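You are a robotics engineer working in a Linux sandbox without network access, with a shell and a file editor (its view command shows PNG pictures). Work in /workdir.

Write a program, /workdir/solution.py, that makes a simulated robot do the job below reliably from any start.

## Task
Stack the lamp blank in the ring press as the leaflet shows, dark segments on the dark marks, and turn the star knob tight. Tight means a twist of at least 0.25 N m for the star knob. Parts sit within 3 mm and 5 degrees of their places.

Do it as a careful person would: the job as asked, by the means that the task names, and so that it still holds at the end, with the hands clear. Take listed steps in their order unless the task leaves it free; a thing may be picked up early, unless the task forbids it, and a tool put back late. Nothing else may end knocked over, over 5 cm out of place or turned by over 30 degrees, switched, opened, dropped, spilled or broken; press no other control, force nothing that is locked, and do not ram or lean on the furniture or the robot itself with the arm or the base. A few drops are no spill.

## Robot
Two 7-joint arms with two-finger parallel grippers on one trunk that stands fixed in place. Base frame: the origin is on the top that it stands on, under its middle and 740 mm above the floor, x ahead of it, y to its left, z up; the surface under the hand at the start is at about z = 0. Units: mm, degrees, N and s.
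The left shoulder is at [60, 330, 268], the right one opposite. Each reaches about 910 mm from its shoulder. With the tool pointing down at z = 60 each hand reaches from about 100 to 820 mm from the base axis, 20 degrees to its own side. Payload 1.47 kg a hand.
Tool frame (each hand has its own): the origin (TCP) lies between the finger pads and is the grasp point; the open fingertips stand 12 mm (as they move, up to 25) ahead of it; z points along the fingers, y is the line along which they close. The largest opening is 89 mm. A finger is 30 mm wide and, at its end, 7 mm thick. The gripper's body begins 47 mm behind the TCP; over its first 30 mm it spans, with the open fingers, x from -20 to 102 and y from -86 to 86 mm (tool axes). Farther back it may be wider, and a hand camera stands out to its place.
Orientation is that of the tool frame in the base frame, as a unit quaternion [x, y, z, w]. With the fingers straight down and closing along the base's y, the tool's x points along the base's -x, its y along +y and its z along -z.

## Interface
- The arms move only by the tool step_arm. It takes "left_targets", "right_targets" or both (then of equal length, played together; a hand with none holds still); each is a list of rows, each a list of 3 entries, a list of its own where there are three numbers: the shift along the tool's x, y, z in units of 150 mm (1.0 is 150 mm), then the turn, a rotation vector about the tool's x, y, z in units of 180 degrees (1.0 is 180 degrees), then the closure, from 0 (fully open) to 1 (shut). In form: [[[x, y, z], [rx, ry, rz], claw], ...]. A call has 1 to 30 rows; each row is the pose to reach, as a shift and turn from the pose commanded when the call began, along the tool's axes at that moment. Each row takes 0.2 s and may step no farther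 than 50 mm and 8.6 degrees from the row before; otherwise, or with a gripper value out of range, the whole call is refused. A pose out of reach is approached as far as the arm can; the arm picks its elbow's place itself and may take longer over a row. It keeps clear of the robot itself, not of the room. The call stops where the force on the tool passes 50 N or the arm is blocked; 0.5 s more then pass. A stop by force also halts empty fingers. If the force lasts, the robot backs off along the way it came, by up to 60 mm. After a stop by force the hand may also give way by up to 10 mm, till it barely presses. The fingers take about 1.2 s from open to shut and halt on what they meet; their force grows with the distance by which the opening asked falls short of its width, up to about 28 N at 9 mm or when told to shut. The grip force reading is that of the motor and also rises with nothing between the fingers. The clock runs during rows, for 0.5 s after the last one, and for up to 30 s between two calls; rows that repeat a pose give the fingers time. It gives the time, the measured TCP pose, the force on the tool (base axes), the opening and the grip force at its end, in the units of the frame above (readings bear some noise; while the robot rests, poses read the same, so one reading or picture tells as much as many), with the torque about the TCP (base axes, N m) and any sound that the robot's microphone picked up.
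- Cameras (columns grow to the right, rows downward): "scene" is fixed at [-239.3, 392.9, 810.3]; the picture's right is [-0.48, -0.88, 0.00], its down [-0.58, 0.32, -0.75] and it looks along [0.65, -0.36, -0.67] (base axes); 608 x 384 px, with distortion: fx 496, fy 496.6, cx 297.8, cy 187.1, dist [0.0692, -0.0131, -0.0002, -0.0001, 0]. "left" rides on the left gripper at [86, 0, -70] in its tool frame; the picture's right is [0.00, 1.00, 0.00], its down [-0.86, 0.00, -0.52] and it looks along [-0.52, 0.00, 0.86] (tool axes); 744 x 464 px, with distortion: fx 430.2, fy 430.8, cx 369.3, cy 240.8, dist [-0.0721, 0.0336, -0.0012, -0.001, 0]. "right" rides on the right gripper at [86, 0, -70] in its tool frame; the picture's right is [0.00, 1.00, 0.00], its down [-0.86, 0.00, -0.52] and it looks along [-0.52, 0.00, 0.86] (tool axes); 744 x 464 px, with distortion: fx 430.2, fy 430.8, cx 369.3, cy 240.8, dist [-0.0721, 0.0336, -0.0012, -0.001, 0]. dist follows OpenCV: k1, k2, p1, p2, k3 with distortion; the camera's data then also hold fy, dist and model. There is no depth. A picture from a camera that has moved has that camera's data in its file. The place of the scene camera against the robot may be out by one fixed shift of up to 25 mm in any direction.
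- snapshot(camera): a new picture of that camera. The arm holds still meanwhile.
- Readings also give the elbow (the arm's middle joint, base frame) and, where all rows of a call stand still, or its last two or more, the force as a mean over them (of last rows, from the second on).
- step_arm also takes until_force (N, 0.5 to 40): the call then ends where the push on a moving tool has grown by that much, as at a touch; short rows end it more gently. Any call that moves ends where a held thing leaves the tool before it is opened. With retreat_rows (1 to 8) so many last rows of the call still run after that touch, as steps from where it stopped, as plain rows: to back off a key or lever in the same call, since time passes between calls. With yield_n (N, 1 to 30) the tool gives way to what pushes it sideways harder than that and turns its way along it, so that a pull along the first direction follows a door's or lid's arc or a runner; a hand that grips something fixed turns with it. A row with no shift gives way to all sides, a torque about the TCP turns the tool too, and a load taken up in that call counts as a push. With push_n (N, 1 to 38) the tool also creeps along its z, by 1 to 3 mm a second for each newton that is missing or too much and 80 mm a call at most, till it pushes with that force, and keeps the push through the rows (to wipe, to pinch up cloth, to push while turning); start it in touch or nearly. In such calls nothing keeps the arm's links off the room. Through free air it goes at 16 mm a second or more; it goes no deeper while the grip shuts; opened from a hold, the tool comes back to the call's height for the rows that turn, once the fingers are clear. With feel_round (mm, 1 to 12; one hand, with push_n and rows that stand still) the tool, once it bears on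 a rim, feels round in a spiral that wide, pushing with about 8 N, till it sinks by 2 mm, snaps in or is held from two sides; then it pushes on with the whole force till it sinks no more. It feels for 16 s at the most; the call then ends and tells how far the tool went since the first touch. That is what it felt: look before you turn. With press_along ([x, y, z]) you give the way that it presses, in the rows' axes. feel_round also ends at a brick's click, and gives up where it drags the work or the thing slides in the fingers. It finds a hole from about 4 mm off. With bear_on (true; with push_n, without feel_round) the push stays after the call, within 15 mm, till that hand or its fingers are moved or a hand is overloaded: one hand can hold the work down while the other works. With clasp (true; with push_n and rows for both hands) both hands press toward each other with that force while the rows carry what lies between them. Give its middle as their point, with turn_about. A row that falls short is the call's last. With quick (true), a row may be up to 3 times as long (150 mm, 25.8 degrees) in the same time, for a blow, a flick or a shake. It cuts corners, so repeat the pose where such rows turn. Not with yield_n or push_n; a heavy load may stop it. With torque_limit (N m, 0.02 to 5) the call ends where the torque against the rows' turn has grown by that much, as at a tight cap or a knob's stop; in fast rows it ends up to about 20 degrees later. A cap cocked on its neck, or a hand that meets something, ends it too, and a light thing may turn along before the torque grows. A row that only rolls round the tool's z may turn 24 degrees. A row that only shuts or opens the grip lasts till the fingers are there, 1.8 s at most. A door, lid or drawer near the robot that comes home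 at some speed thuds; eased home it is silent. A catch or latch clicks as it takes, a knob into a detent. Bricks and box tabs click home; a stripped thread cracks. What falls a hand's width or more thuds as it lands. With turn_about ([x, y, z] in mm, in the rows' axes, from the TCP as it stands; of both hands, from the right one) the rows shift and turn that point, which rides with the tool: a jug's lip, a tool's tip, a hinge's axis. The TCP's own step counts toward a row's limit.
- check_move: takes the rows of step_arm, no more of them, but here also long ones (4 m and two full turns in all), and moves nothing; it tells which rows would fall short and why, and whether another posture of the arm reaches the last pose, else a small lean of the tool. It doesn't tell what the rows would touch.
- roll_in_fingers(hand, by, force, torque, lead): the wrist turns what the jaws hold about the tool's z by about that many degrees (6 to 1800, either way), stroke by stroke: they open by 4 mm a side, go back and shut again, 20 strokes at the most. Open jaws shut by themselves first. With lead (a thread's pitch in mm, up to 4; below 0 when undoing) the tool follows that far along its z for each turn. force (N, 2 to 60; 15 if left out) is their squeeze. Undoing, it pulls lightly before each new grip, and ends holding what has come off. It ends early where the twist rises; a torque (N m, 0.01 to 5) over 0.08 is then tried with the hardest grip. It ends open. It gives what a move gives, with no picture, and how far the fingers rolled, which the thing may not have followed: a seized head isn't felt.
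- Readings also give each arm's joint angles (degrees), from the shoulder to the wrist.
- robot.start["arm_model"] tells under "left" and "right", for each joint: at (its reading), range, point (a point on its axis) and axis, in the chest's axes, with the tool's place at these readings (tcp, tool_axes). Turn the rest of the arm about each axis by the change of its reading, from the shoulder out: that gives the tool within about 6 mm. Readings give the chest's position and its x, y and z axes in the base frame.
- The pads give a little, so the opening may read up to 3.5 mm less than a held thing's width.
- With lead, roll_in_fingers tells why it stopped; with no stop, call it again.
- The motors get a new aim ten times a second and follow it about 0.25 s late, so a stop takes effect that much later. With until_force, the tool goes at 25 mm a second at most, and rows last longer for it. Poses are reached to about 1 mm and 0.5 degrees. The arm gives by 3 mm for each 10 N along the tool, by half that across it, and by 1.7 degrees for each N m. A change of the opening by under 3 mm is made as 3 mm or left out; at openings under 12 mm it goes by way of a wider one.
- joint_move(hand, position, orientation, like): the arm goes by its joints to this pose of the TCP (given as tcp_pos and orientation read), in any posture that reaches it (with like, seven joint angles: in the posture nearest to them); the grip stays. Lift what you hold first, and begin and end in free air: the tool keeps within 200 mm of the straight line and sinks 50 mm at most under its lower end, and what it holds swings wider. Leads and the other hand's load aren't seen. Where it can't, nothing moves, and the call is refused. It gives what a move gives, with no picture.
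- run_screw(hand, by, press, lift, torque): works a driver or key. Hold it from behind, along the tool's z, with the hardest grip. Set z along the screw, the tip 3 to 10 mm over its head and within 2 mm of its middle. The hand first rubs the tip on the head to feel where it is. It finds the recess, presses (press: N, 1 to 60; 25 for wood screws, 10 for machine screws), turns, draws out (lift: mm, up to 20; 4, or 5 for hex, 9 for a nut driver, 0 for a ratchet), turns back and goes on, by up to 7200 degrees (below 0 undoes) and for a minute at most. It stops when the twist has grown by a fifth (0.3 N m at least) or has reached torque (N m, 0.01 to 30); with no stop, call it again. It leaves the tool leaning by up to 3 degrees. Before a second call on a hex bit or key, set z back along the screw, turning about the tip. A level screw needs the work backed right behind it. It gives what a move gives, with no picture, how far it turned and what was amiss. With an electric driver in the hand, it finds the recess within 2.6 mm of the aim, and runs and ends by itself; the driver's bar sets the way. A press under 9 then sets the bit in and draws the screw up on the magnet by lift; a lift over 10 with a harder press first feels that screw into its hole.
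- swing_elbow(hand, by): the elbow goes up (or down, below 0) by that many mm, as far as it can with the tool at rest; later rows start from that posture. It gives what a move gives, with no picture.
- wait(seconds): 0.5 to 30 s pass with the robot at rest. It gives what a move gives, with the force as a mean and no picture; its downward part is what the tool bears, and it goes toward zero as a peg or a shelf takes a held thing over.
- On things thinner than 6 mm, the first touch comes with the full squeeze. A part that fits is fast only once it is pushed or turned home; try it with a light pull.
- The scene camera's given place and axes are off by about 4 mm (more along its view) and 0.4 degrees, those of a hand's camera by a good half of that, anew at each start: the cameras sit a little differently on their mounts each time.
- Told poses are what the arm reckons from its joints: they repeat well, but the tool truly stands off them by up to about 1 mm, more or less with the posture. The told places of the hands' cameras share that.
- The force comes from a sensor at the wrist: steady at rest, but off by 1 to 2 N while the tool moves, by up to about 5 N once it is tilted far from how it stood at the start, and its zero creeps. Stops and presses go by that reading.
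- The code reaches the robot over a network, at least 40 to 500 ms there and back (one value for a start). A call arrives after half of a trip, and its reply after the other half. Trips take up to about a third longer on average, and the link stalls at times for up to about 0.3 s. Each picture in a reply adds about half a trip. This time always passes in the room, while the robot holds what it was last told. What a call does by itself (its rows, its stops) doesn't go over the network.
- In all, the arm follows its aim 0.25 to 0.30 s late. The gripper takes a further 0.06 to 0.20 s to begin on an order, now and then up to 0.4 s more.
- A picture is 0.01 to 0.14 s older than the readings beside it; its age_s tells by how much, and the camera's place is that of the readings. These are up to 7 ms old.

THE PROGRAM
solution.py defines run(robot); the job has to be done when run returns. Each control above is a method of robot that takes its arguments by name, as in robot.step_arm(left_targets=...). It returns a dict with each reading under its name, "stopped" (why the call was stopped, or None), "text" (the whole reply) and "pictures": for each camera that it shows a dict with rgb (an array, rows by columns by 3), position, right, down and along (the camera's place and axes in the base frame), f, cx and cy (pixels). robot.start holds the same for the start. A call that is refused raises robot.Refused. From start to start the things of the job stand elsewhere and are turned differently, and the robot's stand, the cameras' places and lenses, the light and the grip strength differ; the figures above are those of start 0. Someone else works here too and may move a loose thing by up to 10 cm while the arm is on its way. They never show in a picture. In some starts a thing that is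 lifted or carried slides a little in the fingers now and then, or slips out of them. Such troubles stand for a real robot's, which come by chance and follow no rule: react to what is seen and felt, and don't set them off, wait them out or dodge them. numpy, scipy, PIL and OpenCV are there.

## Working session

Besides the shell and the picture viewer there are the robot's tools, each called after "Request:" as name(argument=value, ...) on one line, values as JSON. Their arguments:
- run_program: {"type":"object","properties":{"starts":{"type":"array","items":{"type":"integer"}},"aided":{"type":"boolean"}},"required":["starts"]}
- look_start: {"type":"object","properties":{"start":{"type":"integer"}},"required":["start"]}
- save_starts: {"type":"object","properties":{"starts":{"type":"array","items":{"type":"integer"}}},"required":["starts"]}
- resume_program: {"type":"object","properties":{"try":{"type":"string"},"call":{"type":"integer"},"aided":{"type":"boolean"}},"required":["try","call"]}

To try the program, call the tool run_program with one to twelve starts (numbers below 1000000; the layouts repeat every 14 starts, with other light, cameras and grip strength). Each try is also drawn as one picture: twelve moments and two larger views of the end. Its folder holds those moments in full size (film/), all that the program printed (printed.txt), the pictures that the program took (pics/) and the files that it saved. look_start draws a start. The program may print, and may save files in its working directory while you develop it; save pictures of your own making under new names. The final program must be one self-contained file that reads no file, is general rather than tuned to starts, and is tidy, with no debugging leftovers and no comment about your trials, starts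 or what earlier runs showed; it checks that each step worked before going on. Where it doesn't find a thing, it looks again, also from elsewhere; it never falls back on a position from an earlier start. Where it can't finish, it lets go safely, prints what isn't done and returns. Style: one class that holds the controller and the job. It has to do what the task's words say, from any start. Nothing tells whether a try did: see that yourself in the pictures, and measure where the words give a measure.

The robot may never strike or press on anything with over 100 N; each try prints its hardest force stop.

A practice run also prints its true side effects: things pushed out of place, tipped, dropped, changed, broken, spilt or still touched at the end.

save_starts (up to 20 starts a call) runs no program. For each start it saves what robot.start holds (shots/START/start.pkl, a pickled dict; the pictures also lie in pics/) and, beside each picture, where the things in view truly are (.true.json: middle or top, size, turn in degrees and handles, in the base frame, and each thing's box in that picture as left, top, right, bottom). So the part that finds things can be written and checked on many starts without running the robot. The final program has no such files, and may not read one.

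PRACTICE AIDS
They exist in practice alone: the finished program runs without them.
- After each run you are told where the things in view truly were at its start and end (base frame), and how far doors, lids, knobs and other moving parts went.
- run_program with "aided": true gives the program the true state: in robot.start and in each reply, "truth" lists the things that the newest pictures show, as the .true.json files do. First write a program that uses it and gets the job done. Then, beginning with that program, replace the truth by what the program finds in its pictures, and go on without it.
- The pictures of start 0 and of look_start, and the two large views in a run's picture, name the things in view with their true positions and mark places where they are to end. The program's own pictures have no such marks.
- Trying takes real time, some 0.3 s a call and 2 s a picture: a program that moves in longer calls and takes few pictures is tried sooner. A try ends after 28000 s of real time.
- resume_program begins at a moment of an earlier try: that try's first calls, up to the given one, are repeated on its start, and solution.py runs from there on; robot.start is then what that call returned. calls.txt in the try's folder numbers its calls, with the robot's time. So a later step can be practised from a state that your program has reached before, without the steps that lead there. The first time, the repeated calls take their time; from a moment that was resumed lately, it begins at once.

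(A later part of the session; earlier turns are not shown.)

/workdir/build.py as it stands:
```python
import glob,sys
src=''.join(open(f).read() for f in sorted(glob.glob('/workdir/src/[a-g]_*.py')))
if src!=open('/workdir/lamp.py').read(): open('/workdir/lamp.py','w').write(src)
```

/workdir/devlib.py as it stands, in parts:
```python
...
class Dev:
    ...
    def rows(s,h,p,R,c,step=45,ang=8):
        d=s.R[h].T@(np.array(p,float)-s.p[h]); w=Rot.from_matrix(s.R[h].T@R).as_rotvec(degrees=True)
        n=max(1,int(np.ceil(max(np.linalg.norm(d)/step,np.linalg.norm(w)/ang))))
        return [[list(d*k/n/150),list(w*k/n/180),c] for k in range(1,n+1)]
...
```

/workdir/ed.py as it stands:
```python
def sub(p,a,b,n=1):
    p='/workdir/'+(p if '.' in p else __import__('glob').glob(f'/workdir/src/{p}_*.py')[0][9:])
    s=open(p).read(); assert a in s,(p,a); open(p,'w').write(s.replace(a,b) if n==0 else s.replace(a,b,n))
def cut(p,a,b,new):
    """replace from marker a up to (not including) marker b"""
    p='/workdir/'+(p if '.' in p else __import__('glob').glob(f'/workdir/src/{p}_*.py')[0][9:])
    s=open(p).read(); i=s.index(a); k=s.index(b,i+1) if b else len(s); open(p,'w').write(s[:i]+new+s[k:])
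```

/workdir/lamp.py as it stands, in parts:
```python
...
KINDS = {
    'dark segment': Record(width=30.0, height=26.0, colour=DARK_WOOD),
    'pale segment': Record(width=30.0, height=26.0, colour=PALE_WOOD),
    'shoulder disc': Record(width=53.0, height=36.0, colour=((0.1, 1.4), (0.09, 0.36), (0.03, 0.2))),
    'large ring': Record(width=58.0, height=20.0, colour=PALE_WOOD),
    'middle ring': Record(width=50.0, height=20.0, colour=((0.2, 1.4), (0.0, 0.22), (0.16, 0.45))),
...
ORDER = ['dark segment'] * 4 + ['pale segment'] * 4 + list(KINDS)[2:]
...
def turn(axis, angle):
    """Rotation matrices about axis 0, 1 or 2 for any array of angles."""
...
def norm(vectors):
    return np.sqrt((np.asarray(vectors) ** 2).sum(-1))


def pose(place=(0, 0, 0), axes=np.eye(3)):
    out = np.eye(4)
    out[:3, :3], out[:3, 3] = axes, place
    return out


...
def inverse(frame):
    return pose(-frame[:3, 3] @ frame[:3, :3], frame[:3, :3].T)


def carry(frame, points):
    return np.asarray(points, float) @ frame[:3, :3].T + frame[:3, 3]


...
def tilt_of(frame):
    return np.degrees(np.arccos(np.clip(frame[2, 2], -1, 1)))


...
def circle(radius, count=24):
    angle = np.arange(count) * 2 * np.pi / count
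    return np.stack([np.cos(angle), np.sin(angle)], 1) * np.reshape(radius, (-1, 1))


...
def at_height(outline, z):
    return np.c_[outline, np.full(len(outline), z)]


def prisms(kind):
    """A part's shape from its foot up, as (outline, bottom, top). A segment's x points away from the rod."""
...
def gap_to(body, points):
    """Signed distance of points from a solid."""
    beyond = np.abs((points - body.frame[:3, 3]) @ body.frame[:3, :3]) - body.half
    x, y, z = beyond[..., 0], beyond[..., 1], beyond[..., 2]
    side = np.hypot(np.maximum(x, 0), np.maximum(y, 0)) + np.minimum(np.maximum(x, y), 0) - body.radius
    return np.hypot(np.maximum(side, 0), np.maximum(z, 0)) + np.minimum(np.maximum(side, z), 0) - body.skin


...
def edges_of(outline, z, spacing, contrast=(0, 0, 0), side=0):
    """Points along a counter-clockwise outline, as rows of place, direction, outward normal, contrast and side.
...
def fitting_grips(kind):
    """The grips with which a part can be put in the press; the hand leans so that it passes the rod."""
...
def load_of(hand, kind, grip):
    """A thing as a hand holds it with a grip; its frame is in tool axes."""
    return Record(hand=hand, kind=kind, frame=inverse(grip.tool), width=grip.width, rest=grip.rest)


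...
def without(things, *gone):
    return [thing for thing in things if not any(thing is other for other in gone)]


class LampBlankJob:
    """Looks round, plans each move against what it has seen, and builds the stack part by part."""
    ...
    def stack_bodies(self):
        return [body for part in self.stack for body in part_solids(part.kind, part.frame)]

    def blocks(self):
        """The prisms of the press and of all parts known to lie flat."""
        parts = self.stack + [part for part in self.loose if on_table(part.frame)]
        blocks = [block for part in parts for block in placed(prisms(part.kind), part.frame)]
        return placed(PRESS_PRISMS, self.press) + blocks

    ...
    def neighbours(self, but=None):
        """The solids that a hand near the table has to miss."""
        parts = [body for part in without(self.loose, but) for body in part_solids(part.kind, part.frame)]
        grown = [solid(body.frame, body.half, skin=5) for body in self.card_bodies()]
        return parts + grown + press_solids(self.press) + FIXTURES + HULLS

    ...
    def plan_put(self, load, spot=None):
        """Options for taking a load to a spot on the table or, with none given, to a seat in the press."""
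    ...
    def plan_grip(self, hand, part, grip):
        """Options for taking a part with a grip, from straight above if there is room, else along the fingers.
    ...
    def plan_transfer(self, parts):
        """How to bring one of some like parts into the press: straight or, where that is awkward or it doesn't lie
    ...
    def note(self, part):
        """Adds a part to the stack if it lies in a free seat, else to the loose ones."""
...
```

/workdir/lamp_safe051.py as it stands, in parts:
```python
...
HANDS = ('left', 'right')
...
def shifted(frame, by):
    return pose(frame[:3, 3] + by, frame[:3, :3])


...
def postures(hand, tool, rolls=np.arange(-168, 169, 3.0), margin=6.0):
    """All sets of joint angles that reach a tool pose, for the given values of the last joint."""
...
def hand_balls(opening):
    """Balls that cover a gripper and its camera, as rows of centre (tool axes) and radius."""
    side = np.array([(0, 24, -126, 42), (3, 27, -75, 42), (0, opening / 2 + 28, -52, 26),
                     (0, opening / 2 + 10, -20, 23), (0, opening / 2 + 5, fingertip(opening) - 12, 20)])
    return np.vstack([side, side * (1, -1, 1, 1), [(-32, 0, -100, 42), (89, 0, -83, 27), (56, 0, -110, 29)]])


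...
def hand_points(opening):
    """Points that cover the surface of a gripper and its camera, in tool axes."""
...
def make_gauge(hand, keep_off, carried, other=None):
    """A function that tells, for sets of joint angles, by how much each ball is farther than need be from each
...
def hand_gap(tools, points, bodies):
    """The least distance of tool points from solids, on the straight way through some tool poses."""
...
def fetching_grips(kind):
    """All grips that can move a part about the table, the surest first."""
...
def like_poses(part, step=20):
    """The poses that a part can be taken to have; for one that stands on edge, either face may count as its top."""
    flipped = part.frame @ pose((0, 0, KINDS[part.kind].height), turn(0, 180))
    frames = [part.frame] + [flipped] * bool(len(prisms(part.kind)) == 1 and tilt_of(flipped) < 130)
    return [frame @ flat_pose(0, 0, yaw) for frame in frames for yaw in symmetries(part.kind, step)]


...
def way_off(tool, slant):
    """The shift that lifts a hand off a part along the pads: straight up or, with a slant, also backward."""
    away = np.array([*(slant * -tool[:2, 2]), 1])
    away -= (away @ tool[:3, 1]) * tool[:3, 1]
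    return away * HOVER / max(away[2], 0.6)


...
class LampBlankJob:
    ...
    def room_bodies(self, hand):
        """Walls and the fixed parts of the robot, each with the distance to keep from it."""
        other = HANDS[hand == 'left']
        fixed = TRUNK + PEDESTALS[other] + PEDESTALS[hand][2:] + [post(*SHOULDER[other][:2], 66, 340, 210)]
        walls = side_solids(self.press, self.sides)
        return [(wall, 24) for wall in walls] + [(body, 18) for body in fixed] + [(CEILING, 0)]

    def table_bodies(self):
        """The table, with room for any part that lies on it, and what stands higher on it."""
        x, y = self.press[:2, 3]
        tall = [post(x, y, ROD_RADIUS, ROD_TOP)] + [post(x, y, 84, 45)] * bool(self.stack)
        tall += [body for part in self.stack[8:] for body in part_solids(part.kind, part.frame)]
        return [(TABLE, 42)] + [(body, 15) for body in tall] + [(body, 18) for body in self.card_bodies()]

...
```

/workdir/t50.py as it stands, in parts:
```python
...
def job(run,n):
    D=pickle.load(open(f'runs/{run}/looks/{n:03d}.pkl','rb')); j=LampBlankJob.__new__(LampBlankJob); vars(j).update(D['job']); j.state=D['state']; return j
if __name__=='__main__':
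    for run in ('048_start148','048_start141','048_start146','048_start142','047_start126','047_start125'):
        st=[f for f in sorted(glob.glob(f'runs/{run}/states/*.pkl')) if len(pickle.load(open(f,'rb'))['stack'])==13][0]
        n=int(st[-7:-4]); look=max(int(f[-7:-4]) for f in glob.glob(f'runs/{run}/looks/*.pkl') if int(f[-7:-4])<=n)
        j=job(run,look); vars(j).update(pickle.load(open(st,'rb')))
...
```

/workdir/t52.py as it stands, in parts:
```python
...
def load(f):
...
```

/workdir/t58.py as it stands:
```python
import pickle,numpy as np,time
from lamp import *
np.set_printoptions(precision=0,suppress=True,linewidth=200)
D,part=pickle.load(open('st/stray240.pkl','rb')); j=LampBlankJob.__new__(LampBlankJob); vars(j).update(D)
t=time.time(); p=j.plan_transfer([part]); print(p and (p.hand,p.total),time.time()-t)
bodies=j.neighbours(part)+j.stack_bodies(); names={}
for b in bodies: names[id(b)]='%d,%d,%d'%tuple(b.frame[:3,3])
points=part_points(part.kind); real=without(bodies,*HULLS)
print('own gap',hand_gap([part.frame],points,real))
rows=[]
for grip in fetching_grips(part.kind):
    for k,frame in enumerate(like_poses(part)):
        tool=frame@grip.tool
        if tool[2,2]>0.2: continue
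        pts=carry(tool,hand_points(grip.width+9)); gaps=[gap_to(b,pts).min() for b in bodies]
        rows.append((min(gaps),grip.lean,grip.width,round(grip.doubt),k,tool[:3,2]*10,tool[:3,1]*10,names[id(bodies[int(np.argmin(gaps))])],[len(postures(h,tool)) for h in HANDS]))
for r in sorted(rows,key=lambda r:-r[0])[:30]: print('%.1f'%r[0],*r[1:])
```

```bash
cd /workdir && cat >> t58.py <<'EOF'
print()
for grip in fetching_grips(part.kind):
    for k,frame in enumerate(like_poses(part)):
        tool=frame@grip.tool
        if tool[2,2]>0.2: continue
        pts=hand_points(grip.width+9)
        if hand_gap([tool],pts,bodies)<2.5: continue
        for slant in (0,1):
            out=[]
            for L in (1,1.6,2.4):
                hv=shifted(tool,L*way_off(tool,slant)); sl=[]
                for h in HANDS:
                    J=postures(h,hv); c=hand_balls(grip.width+9)
                    a=make_gauge(h,j.table_bodies(),c)(J).min(1); r=make_gauge(h,j.room_bodies(h),c)(J).min(1)
                    sl.append((round(a.max()),round(r.max())))
                out.append((round(hand_gap([hv,tool],pts,bodies),1),round(hand_gap([part.frame,shifted(part.frame,L*way_off(tool,slant))],points,real),1),sl))
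            print(grip.lean,grip.width,round(grip.doubt),'slant',slant,tool[:3,0]*10,*out)
EOF
python3 t58.py | sed -n '33,$p' | sed 's/np.float64//g'
```

```text
48 57.4 80 slant 0 [-10.  -0.   0.] ((4.2), (-7.3), [(21, 19), (21, 19)]) ((4.2), (-7.3), [(26, 28), (26, 28)]) ((4.2), (-7.3), [(51, 42), (51, 42)])
48 57.4 80 slant 1 [-10.  -0.   0.] ((4.2), (-7.3), [(21, 19), (21, 19)]) ((4.2), (-7.3), [(25, 29), (25, 29)]) ((4.2), (-7.3), [(50, 44), (50, 44)])
48 57.4 80 slant 0 [-9. -5. -0.] ((6.0), (-7.3), [(23, 20), (23, 20)]) ((6.0), (-7.3), [(28, 28), (28, 28)]) ((6.0), (-7.3), [(47, 39), (47, 39)])
48 57.4 80 slant 1 [-9. -5. -0.] ((6.0), (-7.3), [(23, 20), (23, 20)]) ((6.0), (-7.3), [(28, 28), (28, 28)]) ((6.0), (-7.3), [(47, 39), (47, 39)])
48 62 80 slant 0 [-10.  -3.  -0.] ((4.1), (-7.3), [(18, 30), (18, 30)]) ((4.1), (-7.3), [(29, 39), (29, 39)]) ((4.1), (-7.3), [(46, 51), (46, 51)])
48 62 80 slant 1 [-10.  -3.  -0.] ((4.1), (-7.3), [(19, 28), (19, 28)]) ((4.1), (-7.3), [(32, 36), (32, 36)]) ((4.1), (-7.3), [(49, 46), (49, 46)])
48 57.4 88 slant 0 [-10.  -0.   0.] ((2.7), (-7.3), [(13, 26), (13, 26)]) ((2.7), (-7.3), [(18, 35), (18, 35)]) ((2.7), (-7.3), [(45, 50), (45, 50)])
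48 57.4 88 slant 1 [-10.  -0.   0.] ((2.7), (-7.3), [(12, 27), (12, 27)]) ((2.7), (-7.3), [(17, 37), (17, 37)]) ((2.7), (-7.3), [(43, 52), (43, 52)])
56 57.4 100 slant 0 [-10.  -1.   1.] ((2.7), (-7.3), [(8, 44), (8, 44)]) ((2.7), (-7.3), [(17, 54), (17, 54)]) ((2.7), (-7.3), [(45, 68), (45, 68)])
56 57.4 100 slant 1 [-10.  -1.   1.] ((2.4), (-7.3), [(-2, 53), (-2, 53)]) ((2.4), (-7.3), [(2, 69), (2, 69)]) ((2.4), (-7.3), [(33, 90), (33, 90)])
48 57.4 110 slant 0 [-10.  -0.   0.] ((7.2), (-7.3), [(19, 22), (19, 22)]) ((7.2), (-7.3), [(24, 31), (24, 31)]) ((7.2), (-7.3), [(51, 46), (51, 46)])
48 57.4 110 slant 1 [-10.  -0.   0.] ((7.2), (-7.3), [(18, 23), (18, 23)]) ((7.2), (-7.3), [(23, 33), (23, 33)]) ((7.2), (-7.3), [(50, 48), (50, 48)])
48 57.4 110 slant 0 [-9. -5. -0.] ((3.9), (-7.3), [(22, 23), (22, 23)]) ((3.9), (-7.3), [(25, 31), (25, 31)]) ((3.9), (-7.3), [(47, 42), (47, 42)])
48 57.4 110 slant 1 [-9. -5. -0.] ((3.9), (-7.3), [(22, 23), (22, 23)]) ((3.9), (-7.3), [(25, 31), (25, 31)]) ((3.9), (-7.3), [(47, 42), (47, 42)])
38 62 120 slant 0 [-9. -3. -2.] ((2.6), (-7.3), [(34, 9), (34, 9)]) ((2.6), (-7.3), [(33, 18), (33, 18)]) ((2.6), (-7.3), [(51, 30), (51, 30)])
38 62 120 slant 1 [-9. -3. -2.] ((2.6), (-7.3), [(43, -3), (43, -3)]) ((2.6), (-7.3), [(52, -2), (52, -2)]) ((2.6), (-7.3), [(75, 0), (75, 0)])
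56 57.4 122 slant 0 [-10.  -1.   1.] ((7.2), (-7.3), [(13, 40), (13, 40)]) ((7.2), (-7.3), [(23, 50), (23, 50)]) ((7.2), (-7.3), [(52, 65), (52, 65)])
56 57.4 122 slant 1 [-10.  -1.   1.] ((7.2), (-7.3), [(3, 50), (3, 50)]) ((7.2), (-7.3), [(8, 65), (8, 65)]) ((7.2), (-7.3), [(39, 87), (39, 87)])
48 57.4 134 slant 0 [-10.  -0.   0.] ((8.5), (-7.3), [(26, 16), (26, 16)]) ((8.5), (-7.3), [(31, 25), (31, 25)]) ((8.5), (-7.3), [(57, 40), (57, 40)])
48 57.4 134 slant 1 [-10.  -0.   0.] ((8.5), (-7.3), [(25, 17), (25, 17)]) ((8.5), (-7.3), [(30, 27), (30, 27)]) ((8.5), (-7.3), [(56, 42), (56, 42)])
48 57.4 134 slant 0 [-9. -5. -0.] ((10.3), (-7.3), [(29, 17), (29, 17)]) ((10.3), (-7.3), [(32, 25), (32, 25)]) ((10.3), (-7.3), [(53, 36), (53, 36)])
48 57.4 134 slant 1 [-9. -5. -0.] ((10.3), (-7.3), [(29, 17), (29, 17)]) ((10.3), (-7.3), [(32, 25), (32, 25)]) ((10.3), (-7.3), [(53, 36), (53, 36)])
48 62 134 slant 0 [-10.  -3.  -0.] ((7.9), (-7.3), [(24, 27), (24, 27)]) ((7.9), (-7.3), [(33, 36), (33, 36)]) ((7.9), (-7.3), [(51, 48), (51, 48)])
48 62 134 slant 1 [-10.  -3.  -0.] ((7.9), (-7.3), [(25, 25), (25, 25)]) ((7.9), (-7.3), [(36, 33), (36, 33)]) ((7.9), (-7.3), [(55, 43), (55, 43)])
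56 57.4 146 slant 0 [-10.  -1.   1.] ((7.1), (-7.3), [(21, 32), (21, 32)]) ((7.1), (-7.3), [(30, 42), (30, 42)]) ((7.1), (-7.3), [(57, 57), (57, 57)])
56 57.4 146 slant 1 [-10.  -1.   1.] ((7.1), (-7.3), [(12, 41), (12, 41)]) ((7.1), (-7.3), [(16, 57), (16, 57)]) ((7.1), (-7.3), [(43, 79), (43, 79)])
-25 62 154 slant 0 [9. 2. 4.] ((7.1), (-7.3), [(26, 32), (26, 32)]) ((7.1), (-7.3), [(26, 41), (26, 41)]) ((7.1), (-7.3), [(45, 54), (45, 54)])
-25 62 154 slant 1 [9. 2. 4.] ((7.1), (-7.3), [(45, 7), (45, 7)]) ((7.1), (-7.3), [(64, 2), (64, 2)]) ((7.1), (-7.3), [(95, -5), (95, -5)])
63 57.4 157 slant 0 [-10.  -1.   3.] ((3.2), (-7.3), [(16, 40), (16, 40)]) ((3.2), (-7.3), [(30, 47), (30, 47)]) ((3.2), (-7.3), [(56, 72), (56, 72)])
63 57.4 157 slant 1 [-10.  -1.   3.] ((3.2), (-7.3), [(0, 57), (0, 57)]) ((3.2), (-7.3), [(4, 73), (4, 73)]) ((3.2), (-7.3), [(35, 108), (35, 108)])
-25 62 208 slant 0 [9. 2. 4.] ((5.5), (-7.3), [(33, 25), (33, 25)]) ((5.5), (-7.3), [(33, 34), (33, 34)]) ((5.5), (-7.3), [(50, 47), (50, 47)])
-25 62 208 slant 1 [9. 2. 4.] ((5.5), (-7.3), [(46, 0), (46, 0)]) ((5.5), (-7.3), [(72, -6), (72, -6)]) ((5.5), (-7.3), [(102, -12), (102, -12)])
```

```bash
cd /workdir && cat > e6.py <<'EOF'
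from ed import sub
sub('f','''        kind = parts[0].kind
        puts = [(hand, grip, self.plan_put(load_of(hand, kind, grip))) for hand in HANDS
                for grip in fitting_grips(kind)]
        puts = [entry for entry in puts if entry[2]]
''','''        kind, everything, self.loose = parts[0].kind, self.loose, without(self.loose, *parts)
        puts = [(hand, grip, self.plan_put(load_of(hand, kind, grip))) for hand in HANDS
                for grip in fitting_grips(kind)]
        puts, self.loose = [entry for entry in puts if entry[2]], everything
''')
EOF
PYTHONPATH=.:$PYTHONPATH python3 e6.py && python3 build.py && python3 t58.py | head -1
cat > t59.py <<'EOF'
"""planning for parts that have fallen on the press: python3 t59.py seed count [stages]"""
import sys,pickle,glob,numpy as np,time,cv2
from lamp import *
from t50 import job
np.set_printoptions(precision=0,suppress=True,linewidth=200)
RUNS={}
for r in sorted(glob.glob('runs/0[45][0789]_start*')):
    if glob.glob(r+'/states/*.pkl') and r[5:8] in('047','048','049','050'): RUNS.setdefault(int(r.split('start')[1])%14,[]).append(r[5:])
def stage(run,k):
    st=[f for f in sorted(glob.glob(f'runs/{run}/states/*.pkl')) if len(pickle.load(open(f,'rb'))['stack'])==k]
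    if not st: return None
    st=st[-1]; n=int(st[-7:-4]); look=max(int(f[-7:-4]) for f in glob.glob(f'runs/{run}/looks/*.pkl') if int(f[-7:-4])<=n)
    j=job(run,look); vars(j).update(pickle.load(open(st,'rb'))); j.mishaps=[]; j.astray=0; j.held=None
    if not hasattr(j,'trail'): j.trail={h:[] for h in HANDS}
    return j
def surface(kind):
    P=[]
    for o,b,t in prisms(kind):
        for z in np.linspace(b,t,int((t-b)/3)+2): P.append(edges_of(o,z,2)[:,:3]); P.append(at_height(o,z))
        c=o.mean(0)
        for s in np.linspace(0,1,int(norm(o).max()/3)+1)[1:-1]:
            for z in(b,t): P.append(edges_of(c+(o-c)*s,z,3)[:,:3])
    return np.vstack(P)
def settle(j,kind,xy,r):
    half=400; H=np.zeros((4*half,)*2,np.float32); c=j.press[:2,3]
    for o,_,top in sorted(j.blocks()+[(circle(5)+c,0,160)],key=lambda b:b[2]): cv2.fillPoly(H,[(2*(o-c+half)).round().astype(np.int32)],top)
    P=surface(kind); m=np.array([0,0,KINDS[kind].height/2]); P=P-m
    def z(xy,R):
        p=P@R.T; i=np.clip((2*(p[:,:2]+xy-c+half)).round().astype(int),0,4*half-1); return (H[i[:,1],i[:,0]]-p[:,2]).max()
    b=r.uniform(0,360); R=turn(2,r.uniform(0,360))@turn(0,abs(r.normal()*(20 if kind=='shoulder disc' else 45)))@turn(2,b); best=z(xy,R)
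    if best>160 and len(j.stack)<11: return None
    for k in range(500):
        s=r.choice([0.3,1]); d=r.normal(size=2)*0.7*s; Q=Rotation.from_rotvec(r.normal(size=3)*2.5*s,degrees=True).as_matrix()@R; n=z(xy+d,Q)
        if n<best-0.12*norm(d) and best-n<60: xy,R,best=xy+d,Q,n
    return pose(np.r_[xy,best]-R@m,R)
if __name__=='__main__':
    seed,count=int(sys.argv[1]),int(sys.argv[2]); stages=eval(sys.argv[3]) if len(sys.argv)>3 else range(14); r=np.random.default_rng(seed)
    for i in range(count):
        lay=r.choice(list(RUNS)); k=r.choice(list(stages)); j=stage(r.choice(RUNS[lay]),k)
        if j is None: continue
        kind=ORDER[k]; own=[p for p in j.loose if p.kind==kind]
        j.loose=without(j.loose,*own[:1]); F=None
        while F is None or F[2,3]>170:
            a=r.uniform(0,6.28); d=r.uniform(30,135)+55*(kind=='shoulder disc'); F=settle(j,kind,j.press[:2,3]+d*np.array([np.cos(a),np.sin(a)]),r)
        part=Record(kind=kind,frame=F,seen_from=300,seen_in=None); part.frame=min(like_poses(part,360),key=lambda l:tilt_of(l)//60)
        j.note(part)
        if len(j.stack)>k: print(seed,i,'seated');continue
        t=time.time(); p=j.plan_transfer([part]); c=carry(F,(0,0,KINDS[kind].height/2))
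        print(seed,i,'lay',lay,'k',k,kind,'r%.0f z%.0f tilt%.0f'%(norm(c[:2]-j.press[:2,3]),c[2],tilt_of(part.frame)),'NOPLAN' if p is None else f'lean{p.grip.lean} w{p.grip.width} d{p.grip.doubt:.0f}','%.0fs'%(time.time()-t),flush=True)
        if p is None: pickle.dump((vars(j),part),open(f'st/np_{seed}_{i}.pkl','wb'))
EOF
(OMP_NUM_THREADS=1 timeout 540 python3 t59.py 1 60 'range(8)' > o1.txt 2>&1 &) ; OMP_NUM_THREADS=1 timeout 540 python3 t59.py 2 60 'range(8,14)' > o2.txt 2>&1; sleep 5; cat o1.txt o2.txt | cut -c1-110
```

```text
('left', np.float64(322.06066838603977)) 14.019977569580078
1 0 lay 4 k 4 pale segment r129 z31 tilt0 lean38 w30 d3 4s
1 1 lay 9 k 0 dark segment r38 z48 tilt90 lean63 w30 d70 8s
1 2 lay 4 k 2 dark segment r112 z35 tilt9 lean38 w30 d3 3s
1 3 lay 6 k 5 pale segment r66 z67 tilt90 lean38 w30 d3 4s
1 4 lay 5 k 4 pale segment r98 z37 tilt15 lean38 w30 d3 6s
1 5 lay 11 k 2 dark segment r33 z38 tilt0 lean38 w30 d3 3s
1 6 lay 2 k 1 dark segment r86 z44 tilt28 lean38 w57.4 d43 4s
1 7 lay 13 k 7 pale segment r72 z57 tilt0 lean38 w30 d3 2s
1 8 lay 7 k 4 pale segment r51 z44 tilt45 lean48 w57.4 d134 15s
1 9 lay 1 k 6 pale segment r140 z22 tilt28 lean38 w30 d3 2s
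1 10 lay 12 k 7 pale segment r113 z38 tilt49 lean38 w62 d43 2s
1 11 lay 13 k 1 dark segment r122 z31 tilt0 lean38 w30 d3 9s
1 12 lay 11 k 7 pale segment r97 z38 tilt54 lean38 w62 d43 2s
1 13 lay 8 k 7 pale segment r55 z57 tilt0 lean0 w30 d130 18s
1 14 lay 3 k 7 pale segment r124 z24 tilt22 lean38 w30 d3 1s
1 15 lay 6 k 0 dark segment r97 z36 tilt15 lean38 w30 d3 4s
1 16 lay 1 k 2 dark segment r99 z42 tilt41 NOPLAN 9s
1 17 lay 3 k 3 dark segment r62 z43 tilt46 lean20 w57.4 d64 7s
1 18 lay 9 k 7 pale segment r109 z37 tilt15 lean38 w30 d26 2s
1 19 lay 11 k 2 dark segment r102 z38 tilt51 lean63 w57.4 d133 13s
1 20 lay 12 k 4 pale segment r62 z38 tilt0 lean38 w57.4 d66 9s
1 21 lay 7 k 5 pale segment r99 z36 tilt19 lean38 w62 d43 5s
1 22 lay 7 k 0 dark segment r41 z38 tilt0 lean38 w30 d3 4s
1 23 lay 0 k 6 pale segment r46 z53 tilt33 lean48 w57.4 d88 12s
1 24 lay 12 k 1 dark segment r125 z20 tilt45 lean38 w62 d43 12s
1 25 lay 0 k 2 dark segment r100 z36 tilt14 lean38 w30 d26 2s
1 26 lay 8 k 2 dark segment r50 z57 tilt0 lean38 w30 d26 2s
1 27 lay 8 k 7 pale segment r27 z44 tilt24 lean38 w57.4 d66 6s
1 28 lay 11 k 6 pale segment r42 z57 tilt2 lean38 w30 d3 3s
1 29 lay 8 k 4 pale segment r96 z44 tilt51 lean38 w30 d3 3s
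1 30 lay 9 k 4 pale segment r56 z59 tilt90 lean56 w57.4 d100 9s
1 31 lay 11 k 5 pale segment r70 z59 tilt90 lean38 w57.4 d43 5s
1 32 lay 11 k 6 pale segment r58 z59 tilt90 lean38 w62 d66 9s
1 33 lay 1 k 3 dark segment r46 z38 tilt0 lean20 w30 d24 8s
1 34 lay 7 k 6 pale segment r96 z42 tilt38 lean38 w30 d3 3s
1 35 lay 6 k 7 pale segment r76 z57 tilt0 lean38 w30 d3 2s
1 36 lay 10 k 4 pale segment r53 z48 tilt38 lean56 w30 d82 11s
1 37 lay 3 k 5 pale segment r28 z38 tilt0 lean38 w57.4 d120 12s
1 38 lay 0 k 7 pale segment r121 z26 tilt37 lean38 w30 d3 1s
1 39 lay 12 k 6 pale segment r32 z51 tilt30 lean48 w30 d40 3s
1 40 lay 12 k 1 dark segment r78 z38 tilt0 lean38 w30 d3 7s
1 41 lay 5 k 5 pale segment r34 z52 tilt33 lean48 w30 d18 4s
1 42 lay 6 k 1 dark segment r62 z35 tilt10 lean48 w30 d40 4s
1 43 lay 10 k 6 pale segment r99 z37 tilt64 lean38 w62 d43 8s
1 44 lay 0 k 7 pale segment r68 z57 tilt0 lean38 w30 d3 2s
1 45 lay 7 k 7 pale segment r50 z67 tilt90 lean38 w30 d26 6s
1 46 lay 6 k 7 pale segment r105 z39 tilt42 lean20 w30 d24 1s
1 47 lay 13 k 1 dark segment r92 z38 tilt1 lean38 w30 d3 6s
1 48 lay 4 k 0 dark segment r128 z23 tilt90 NOPLAN 3s
1 49 lay 13 k 3 dark segment r124 z24 tilt24 lean38 w30 d3 1s
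1 50 lay 4 k 4 pale segment r73 z48 tilt91 lean38 w57.4 d43 9s
1 51 lay 3 k 6 pale segment r76 z47 tilt24 lean38 w30 d3 2s
1 52 lay 7 k 4 pale segment r31 z45 tilt49 lean63 w57.4 d110 10s
1 53 lay 5 k 7 pale segment r63 z59 tilt90 lean38 w62 d43 2s
1 54 lay 12 k 3 dark segment r122 z31 tilt16 lean38 w30 d3 2s
1 55 lay 5 k 6 pale segment r145 z25 tilt29 lean38 w30 d3 3s
1 56 lay 13 k 0 dark segment r102 z36 tilt22 lean38 w30 d3 7s
1 57 lay 9 k 2 dark segment r58 z40 tilt90 lean62 w26.0 d224 7s
1 58 lay 0 k 3 dark segment r78 z38 tilt0 lean38 w30 d3 2s
1 59 lay 6 k 4 pale segment r95 z45 tilt52 lean20 w30 d24 4s
2 0 lay 9 k 9 large ring r43 z82 tilt27 lean38 w58.0 d3 6s
2 1 lay 13 k 8 shoulder disc r135 z43 tilt19 lean38 w53.0 d3 5s
2 2 lay 7 k 8 shoulder disc r126 z44 tilt21 lean38 w53.0 d3 7s
2 3 lay 9 k 11 small ring r51 z81 tilt90 lean48 w42.0 d48 10s
2 4 lay 9 k 11 small ring r111 z32 tilt10 lean38 w42.0 d3 7s
2 5 lay 9 k 13 star knob r49 z78 tilt46 lean38 w56.0 d3 4s
2 6 lay 7 k 13 star knob r114 z35 tilt57 lean38 w56.0 d3 6s
2 7 lay 0 k 9 large ring r115 z32 tilt8 lean20 w58.0 d24 5s
2 8 lay 2 k 13 star knob r127 z33 tilt0 lean0 w56.0 d0 3s
2 9 lay 10 k 12 washer r50 z65 tilt0 lean38 w36.0 d3 7s
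2 10 lay 2 k 10 middle ring r48 z87 tilt60 lean38 w50.0 d3 5s
2 11 lay 3 k 13 star knob r62 z78 tilt48 lean38 w56.0 d3 3s
2 12 lay 10 k 8 shoulder disc r152 z40 tilt17 lean38 w53.0 d3 6s
2 13 lay 10 k 11 small ring r69 z70 tilt0 lean38 w42.0 d3 6s
2 14 lay 6 k 8 shoulder disc r101 z54 tilt18 lean48 w53.0 d18 5s
2 15 lay 9 k 10 middle ring r134 z10 tilt0 lean41 w50.0 d8 2s
2 16 lay 8 k 10 middle ring r74 z70 tilt0 lean38 w50.0 d3 5s
2 17 lay 2 k 13 star knob r123 z16 tilt6 lean38 w56.0 d3 5s
2 18 lay 5 k 12 washer r51 z65 tilt0 lean38 w36.0 d3 6s
2 19 lay 8 k 8 shoulder disc r120 z48 tilt20 lean38 w53.0 d3 6s
2 20 lay 12 k 10 middle ring r76 z70 tilt0 lean38 w50.0 d3 6s
2 21 lay 13 k 8 shoulder disc r106 z53 tilt18 lean38 w53.0 d3 6s
2 22 lay 3 k 9 large ring r112 z30 tilt15 lean20 w58.0 d24 7s
2 23 lay 2 k 10 middle ring r96 z45 tilt66 lean38 w50.0 d3 4s
2 24 lay 13 k 11 small ring r45 z81 tilt90 lean48 w42.0 d48 14s
2 25 lay 1 k 12 washer r60 z65 tilt0 lean38 w36.0 d3 9s
2 26 lay 0 k 13 star knob r49 z78 tilt48 lean38 w56.0 d3 3s
2 27 lay 7 k 9 large ring r119 z30 tilt14 lean38 w58.0 d3 6s
2 28 lay 0 k 8 shoulder disc r171 z32 tilt10 lean38 w53.0 d3 6s
2 29 lay 6 k 13 star knob r125 z16 tilt6 lean38 w56.0 d3 5s
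2 30 lay 6 k 10 middle ring r59 z70 tilt0 lean38 w50.0 d3 5s
2 31 lay 11 k 10 middle ring r131 z28 tilt0 lean38 w50.0 d3 6s
2 32 lay 2 k 9 large ring r104 z46 tilt48 lean38 w58.0 d3 6s
2 33 lay 7 k 13 star knob r116 z34 tilt164 lean150 w56.0 d291 2s
2 34 lay 8 k 9 large ring r145 z10 tilt0 lean41 w58.0 d8 2s
2 35 lay 8 k 8 shoulder disc r127 z45 tilt21 lean20 w53.0 d24 7s
2 36 lay 13 k 12 washer r112 z23 tilt0 lean38 w36.0 d3 6s
2 37 lay 7 k 8 shoulder disc r160 z34 tilt12 lean38 w53.0 d3 6s
2 38 lay 8 k 9 large ring r62 z70 tilt0 lean38 w58.0 d3 9s
2 39 lay 7 k 9 large ring r58 z89 tilt90 lean38 w58.0 d3 5s
2 40 lay 9 k 9 large ring r70 z70 tilt0 lean38 w58.0 d3 5s
2 41 lay 7 k 13 star knob r136 z16 tilt6 lean38 w56.0 d3 4s
2 42 lay 1 k 11 small ring r118 z28 tilt0 lean38 w42.0 d3 5s
2 43 lay 12 k 12 washer r40 z78 tilt70 lean48 w36.0 d18 8s
2 44 lay 11 k 8 shoulder disc r175 z29 tilt8 lean38 w53.0 d3 7s
2 45 lay 13 k 10 middle ring r76 z85 tilt90 lean38 w50.0 d3 5s
2 46 lay 5 k 10 middle ring r56 z70 tilt0 lean38 w50.0 d3 5s
2 47 lay 6 k 11 small ring r121 z28 tilt0 lean38 w42.0 d3 5s
2 48 lay 5 k 9 large ring r131 z22 tilt27 lean38 w58.0 d3 5s
2 49 lay 4 k 10 middle ring r57 z70 tilt0 lean38 w50.0 d3 5s
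2 50 lay 4 k 9 large ring r98 z47 tilt56 lean38 w58.0 d3 4s
2 51 lay 6 k 8 shoulder disc r188 z37 tilt1 lean38 w53.0 d3 6s
2 52 lay 8 k 9 large ring r77 z70 tilt2 lean38 w58.0 d3 5s
2 53 lay 3 k 8 shoulder disc r155 z40 tilt17 lean38 w53.0 d3 4s
2 54 lay 3 k 13 star knob r49 z78 tilt48 lean38 w56.0 d3 4s
2 55 lay 2 k 12 washer r95 z34 tilt47 lean56 w36.0 d60 12s
2 56 lay 10 k 8 shoulder disc r143 z41 tilt18 lean38 w53.0 d3 6s
2 57 lay 10 k 13 star knob r57 z75 tilt0 lean38 w56.0 d3 3s
2 58 lay 11 k 8 shoulder disc r95 z58 tilt15 lean38 w53.0 d3 6s
2 59 lay 8 k 10 middle ring r97 z45 tilt70 lean89 w50.0 d102 12sException ignored on flushing sys.stdout:
BrokenPipeError: [Errno 32] Broken pipe
```

```bash
cd /workdir
cat > t60.py <<'EOF'
import sys,pickle,numpy as np,time
from lamp import *
np.set_printoptions(precision=0,suppress=True,linewidth=200)
for name in sys.argv[1:]:
    D,part=pickle.load(open(f'st/np_{name}.pkl','rb')); j=LampBlankJob.__new__(LampBlankJob); vars(j).update(D)
    c=carry(part.frame,(0,0,KINDS[part.kind].height/2)); print('==',name,part.kind,'centre',c,'in press',carry(inverse(j.press),c),'axes',(inverse(j.press)@part.frame)[:3,:3].T.ravel()*10)
    picks=[p for p in (j.plan_grip(h,part,g) for g in fetching_grips(part.kind) for h in HANDS) if p]
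    print(' picks',len(picks),[(p.hand[0],p.grip.lean,p.grip.width,round(p.cost.min())) for p in picks[:8]])
    bodies=j.neighbours(part)+j.stack_bodies(); rows=[]
    for grip in fetching_grips(part.kind):
        for k,frame in enumerate(like_poses(part)):
            tool=frame@grip.tool
            if tool[2,2]>0.3: continue
            pts=carry(tool,hand_points(grip.width+9)); gaps=[gap_to(b,pts).min() for b in bodies]
            rows.append((min(min(gaps),pts[:,2].min()+2),grip.lean,grip.width,round(grip.doubt),k,tool[:3,2]*10,bodies[int(np.argmin(gaps))].frame[:3,3],round(pts[:,2].min()),[len(postures(h,tool)) for h in HANDS]))
    for r in sorted(rows,key=lambda r:-r[0])[:5]: print('  %.1f'%r[0],*r[1:])
EOF
(OMP_NUM_THREADS=1 timeout 520 python3 t59.py 3 100 'range(8)' > o1.txt 2>&1 &) ; OMP_NUM_THREADS=1 python3 t60.py 1_16 1_48;  OMP_NUM_THREADS=1 timeout 480 python3 t59.py 4 100 'range(8)' > o2.txt 2>&1; sleep 20; cat o1.txt o2.txt | wc -l; grep -h -E "NOPLAN|rror" o1.txt o2.txt
```

```text
== 1_16 dark segment centre [ 108. -237.   42.] in press [ 47. -88.  42.] axes [ 8.  2. -6. -0. 10.  2.  6. -2.  8.]
 picks 0 []
  -1.3 52 26.0 424 0 [ 9. -4. -2.] [ 135. -190.   31.] 12 [70, 134]
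  -1.5 -22 26.0 224 0 [-2. -7. -7.] [ 135. -190.   31.] 29 [261, 165]
  -1.5 62 26.0 224 0 [ 9. -3. -1.] [ 195. -190.   13.] 5 [49, 134]
  -3.9 89 57.4 120 0 [-2. -7. -7.] [  60. -330.   38.] 23 [278, 148]
  -4.2 28 26.0 424 0 [ 6. -7. -4.] [ 135. -190.   31.] 26 [235, 140]
== 1_48 dark segment centre [463. 183.  23.] in press [  5. 128.  23.] axes [ 0.  9.  4. -0. -4.  9. 10. -0. -0.]
 picks 0 []
  -6.4 48 30 70 1 [ 7.  3. -7.] [459.  55.   9.] -2 [278, 244]
  -6.4 48 30 48 1 [ 7.  3. -7.] [459.  55.   9.] -2 [277, 243]
  -6.5 48 30 40 1 [ 7.  3. -7.] [459.  55.   9.] -7 [278, 243]
  -6.5 48 30 94 1 [ 7.  3. -7.] [459.  55.   9.] -6 [277, 244]
  -6.7 63 30 117 1 [ 5.  3. -8.] [459.  55.   9.] -4 [157, 193]
182
3 17 lay 0 k 4 pale segment r91 z48 tilt90 NOPLAN 7s
3 25 lay 6 k 7 pale segment r59 z44 tilt72 NOPLAN 5s
3 36 lay 3 k 6 pale segment r26 z45 tilt41 NOPLAN 8s
4 7 lay 13 k 6 pale segment r28 z47 tilt25 NOPLAN 9s
4 37 lay 8 k 4 pale segment r31 z48 tilt90 NOPLAN 6s
```

```bash
cd /workdir && OMP_NUM_THREADS=1 python3 t60.py 3_17 3_25 3_36 4_7 4_37
```

```text
== 3_17 pale segment centre [535. 106.  48.] in press [75. 51. 48.] axes [ 4.  9.  4.  1.  3. -9. -9.  4.  0.]
 picks 0 []
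  -2.1 -25 30 114 1 [-8.  5. -4.] [460.  55.  13.] 23 [0, 0]
  -2.2 63 30 70 1 [-3.  5. -8.] [520.  55.  31.] 29 [41, 46]
  -2.3 63 30 117 1 [-3.  5. -8.] [520.  55.  31.] 21 [40, 43]
  -2.3 63 30 93 1 [-3.  5. -8.] [520.  55.  31.] 29 [39, 46]
  -2.6 56 30 106 1 [-4.  5. -8.] [520.  55.  31.] 21 [39, 35]
== 3_25 pale segment centre [335. 254.  44.] in press [-44.  40.  44.] axes [ 5.  7.  4. -1.  5. -8. -9.  4.  3.]
 picks 0 []
  -4.7 63 57.4 133 0 [-6.  1. -8.] [296. 210.  13.] 19 [122, 0]
  -5.3 56 57.4 122 0 [-6. -1. -8.] [296. 210.  13.] 17 [126, 0]
  -5.5 48 57.4 134 0 [-6. -2. -7.] [296. 210.   9.] 13 [124, 0]
  -5.8 56 57.4 146 0 [-6. -1. -8.] [296. 210.  13.] 14 [126, 0]
  -5.8 48 57.4 110 0 [-6. -2. -7.] [296. 210.  13.] 13 [123, 0]
== 3_36 pale segment centre [413.  30.  45.] in press [  2. -26.  45.] axes [ -0.   8.  -7. -10.  -0.   0.  -0.   7.   8.]
 picks 0 []
  0.7 0 57.4 170 0 [ 0. -7. -8.] [350.  56.  31.] 29 [177, 55]
  0.1 20 57.4 140 0 [-1. -9. -5.] [368.  98.  31.] 33 [164, 0]
  -0.2 63 57.4 133 0 [ 3.  3. -9.] [350.  56.  31.] 36 [116, 170]
  -0.4 63 62 133 0 [-0.  4. -9.] [410.  56.  80.] 40 [89, 105]
  -0.5 56 57.4 122 0 [ 3.  2. -9.] [410.  56.  80.] 36 [118, 147]
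== 4_7 pale segment centre [480.  74.  47.] in press [21. 18. 47.] axes [ 3.  9.  2. -8.  4. -4. -4.  0.  9.]
 picks 0 []
  6.4 63 57.4 157 0 [ 2.  9. -4.] [399.  55.  31.] 38 [39, 260]
  5.5 -25 57.4 208 0 [ 4. -4. -8.] [417.  98.  31.] 39 [256, 58]
  5.4 38 57.4 120 0 [ 3. -6. -7.] [417.  98.  31.] 39 [267, 38]
  4.9 56 57.4 146 0 [ 2.  8. -5.] [460.  55.  80.] 39 [38, 261]
  4.5 20 57.4 140 0 [ 4. -3. -8.] [417.  98.  31.] 39 [219, 40]
== 4_37 pale segment centre [213. 185.  48.] in press [27. 16. 48.] axes [-8. -5.  4. -3. -2. -9.  5. -8. -0.]
 picks 0 []
  -2.6 63 30 70 1 [-6.  1. -8.] [195. 150.  31.] 29 [152, 54]
  -2.6 56 30 60 1 [-6. -0. -8.] [195. 150.  31.] 26 [147, 54]
  -4.3 48 30 48 1 [-7. -1. -7.] [255. 212.  31.] 23 [145, 55]
  -5.3 89 30 80 1 [-2.  3. -9.] [196. 211.  13.] 20 [149, 104]
  -5.8 63 30 93 1 [-6.  1. -8.] [255. 212.  31.] 29 [151, 50]
```

```bash
cd /workdir && cat > e7.py <<'EOF'
from ed import sub
sub('e','''                 (((0, 0), 0, 30), ((4, 4.6), 67.5, 57.4), ((4, -4.6), 112.5, 57.4), ((13, 0), 90, 62))]
''','''                 (((0, 0), 0, 30), ((4, 4.6), 67.5, 57.4), ((4, -4.6), 112.5, 57.4), ((13, 0), 90, 62),
                  ((0, 17), 0, 30), ((0, -17), 0, 30))]
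''')
sub('e','''    doubt += 9 * max(usual - depth, 0) + 2 * max(tilt_of(rest) - 27, 0)
''','''    doubt += 9 * max(usual - depth, 0) + 2 * max(tilt_of(rest) - 27, 0) + 40 * max(norm(centre) - 13, 0)
''')
EOF
PYTHONPATH=.:$PYTHONPATH python3 e7.py && python3 build.py && OMP_NUM_THREADS=1 python3 t60.py 1_16 1_48 3_17 3_25 3_36 4_7 4_37
```

```text
== 1_16 dark segment centre [ 108. -237.   42.] in press [ 47. -88.  42.] axes [ 8.  2. -6. -0. 10.  2.  6. -2.  8.]
 picks 1 [('r', 63, 30, 431)]
  2.6 63 30 253 0 [-8.  3. -6.] [  60. -330.   38.] 31 [40, 163]
  0.3 63 30 230 0 [-8.  3. -6.] [ 195. -190.   13.] 26 [40, 163]
  -1.3 52 26.0 424 0 [ 9. -4. -2.] [ 135. -190.   31.] 12 [70, 134]
  -1.5 -22 26.0 224 0 [-2. -7. -7.] [ 135. -190.   31.] 29 [261, 165]
  -1.5 62 26.0 224 0 [ 9. -3. -1.] [ 195. -190.   13.] 5 [49, 134]
== 1_48 dark segment centre [463. 183.  23.] in press [  5. 128.  23.] axes [ 0.  9.  4. -0. -4.  9. 10. -0. -0.]
 picks 0 []
  1.0 63 30 253 0 [-4.  4. -8.] [459.  55.  13.] 19 [54, 41]
  0.9 63 30 253 1 [ 5.  3. -8.] [459.  55.  13.] 19 [148, 185]
  0.3 63 30 230 1 [ 5.  3. -8.] [459.  55.  13.] 19 [146, 176]
  0.3 63 30 230 0 [-4.  4. -8.] [459.  55.  13.] 19 [56, 40]
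  -1.1 48 30 230 1 [ 7.  3. -7.] [459.  55.   9.] 13 [240, 235]
== 3_17 pale segment centre [535. 106.  48.] in press [75. 51. 48.] axes [ 4.  9.  4.  1.  3. -9. -9.  4.  0.]
 picks 10 [('r', 48, 30, 426), ('l', 63, 30, 426), ('r', 63, 30, 426), ('r', 56, 30, 432), ('l', 63, 30, 436), ('r', 63, 30, 436), ('r', 48, 30, 445), ('r', 56, 30, 461)]
  7.4 63 30 253 1 [-3.  5. -8.] [520.  55.  31.] 45 [43, 48]
  5.8 56 30 242 1 [-4.  5. -8.] [520.  55.  31.] 42 [45, 44]
  5.3 48 30 254 1 [-5.  5. -7.] [520.  55.  31.] 35 [0, 31]
  4.6 38 30 240 1 [-6.  5. -6.] [708.  81.  22.] 24 [0, 0]
  4.5 63 30 230 1 [-3.  5. -8.] [520.  55.  31.] 45 [44, 46]
== 3_25 pale segment centre [335. 254.  44.] in press [-44.  40.  44.] axes [ 5.  7.  4. -1.  5. -8. -9.  4.  3.]
 picks 1 [('l', 63, 30, 325)]
  4.0 63 30 253 0 [ 3. -3. -9.] [296. 270.  31.] 47 [86, 31]
  1.5 56 30 242 0 [ 2. -4. -9.] [296. 270.  31.] 44 [112, 0]
  1.0 63 30 230 0 [ 3. -3. -9.] [296. 270.  31.] 45 [88, 47]
  0.2 56 30 266 0 [ 2. -4. -9.] [296. 270.  31.] 41 [124, 0]
  0.1 48 30 254 0 [ 1. -5. -8.] [296. 270.  31.] 39 [149, 0]
== 3_36 pale segment centre [413.  30.  45.] in press [  2. -26.  45.] axes [ -0.   8.  -7. -10.  -0.   0.  -0.   7.   8.]
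 picks 0 []
  0.8 48 30 254 0 [-7. -4. -5.] [410.  56.  80.] 32 [47, 0]
  0.7 0 57.4 170 0 [ 0. -7. -8.] [350.  56.  31.] 29 [177, 55]
  0.1 20 57.4 140 0 [-1. -9. -5.] [368.  98.  31.] 33 [164, 0]
  -0.2 56 30 266 0 [-8. -4. -4.] [470.  56.  31.] 32 [44, 0]
  -0.2 63 57.4 133 0 [ 3.  3. -9.] [350.  56.  31.] 36 [116, 170]
== 4_7 pale segment centre [480.  74.  47.] in press [21. 18. 47.] axes [ 3.  9.  2. -8.  4. -4. -4.  0.  9.]
 picks 4 [('l', 56, 30, 282), ('r', 56, 30, 267), ('r', 63, 30, 268), ('r', 63, 30, 300)]
  6.4 63 57.4 157 0 [ 2.  9. -4.] [399.  55.  31.] 38 [39, 260]
  6.3 63 30 230 0 [-5.  3. -8.] [460.  55.  80.] 45 [31, 44]
  5.5 -25 57.4 208 0 [ 4. -4. -8.] [417.  98.  31.] 39 [256, 58]
  5.4 38 57.4 120 0 [ 3. -6. -7.] [417.  98.  31.] 39 [267, 38]
  4.9 56 57.4 146 0 [ 2.  8. -5.] [460.  55.  80.] 39 [38, 261]
== 4_37 pale segment centre [213. 185.  48.] in press [27. 16. 48.] axes [-8. -5.  4. -3. -2. -9.  5. -8. -0.]
 picks 14 [('l', 38, 30, 362), ('r', 38, 30, 362), ('l', 48, 30, 406), ('r', 48, 30, 406), ('l', 56, 30, 417), ('r', 56, 30, 417), ('l', 63, 30, 425), ('r', 63, 30, 425)]
  4.5 63 30 230 1 [-6.  1. -8.] [255. 212.  31.] 45 [154, 53]
  3.5 -25 30 252 1 [-9. -3. -4.] [255. 212.  31.] 37 [125, 0]
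  3.4 56 30 220 1 [-6. -0. -8.] [255. 212.  31.] 42 [151, 54]
  3.3 63 30 253 1 [-6.  1. -8.] [255. 212.  31.] 45 [153, 55]
  2.8 48 30 208 1 [-7. -1. -7.] [255. 212.  31.] 39 [147, 56]
```

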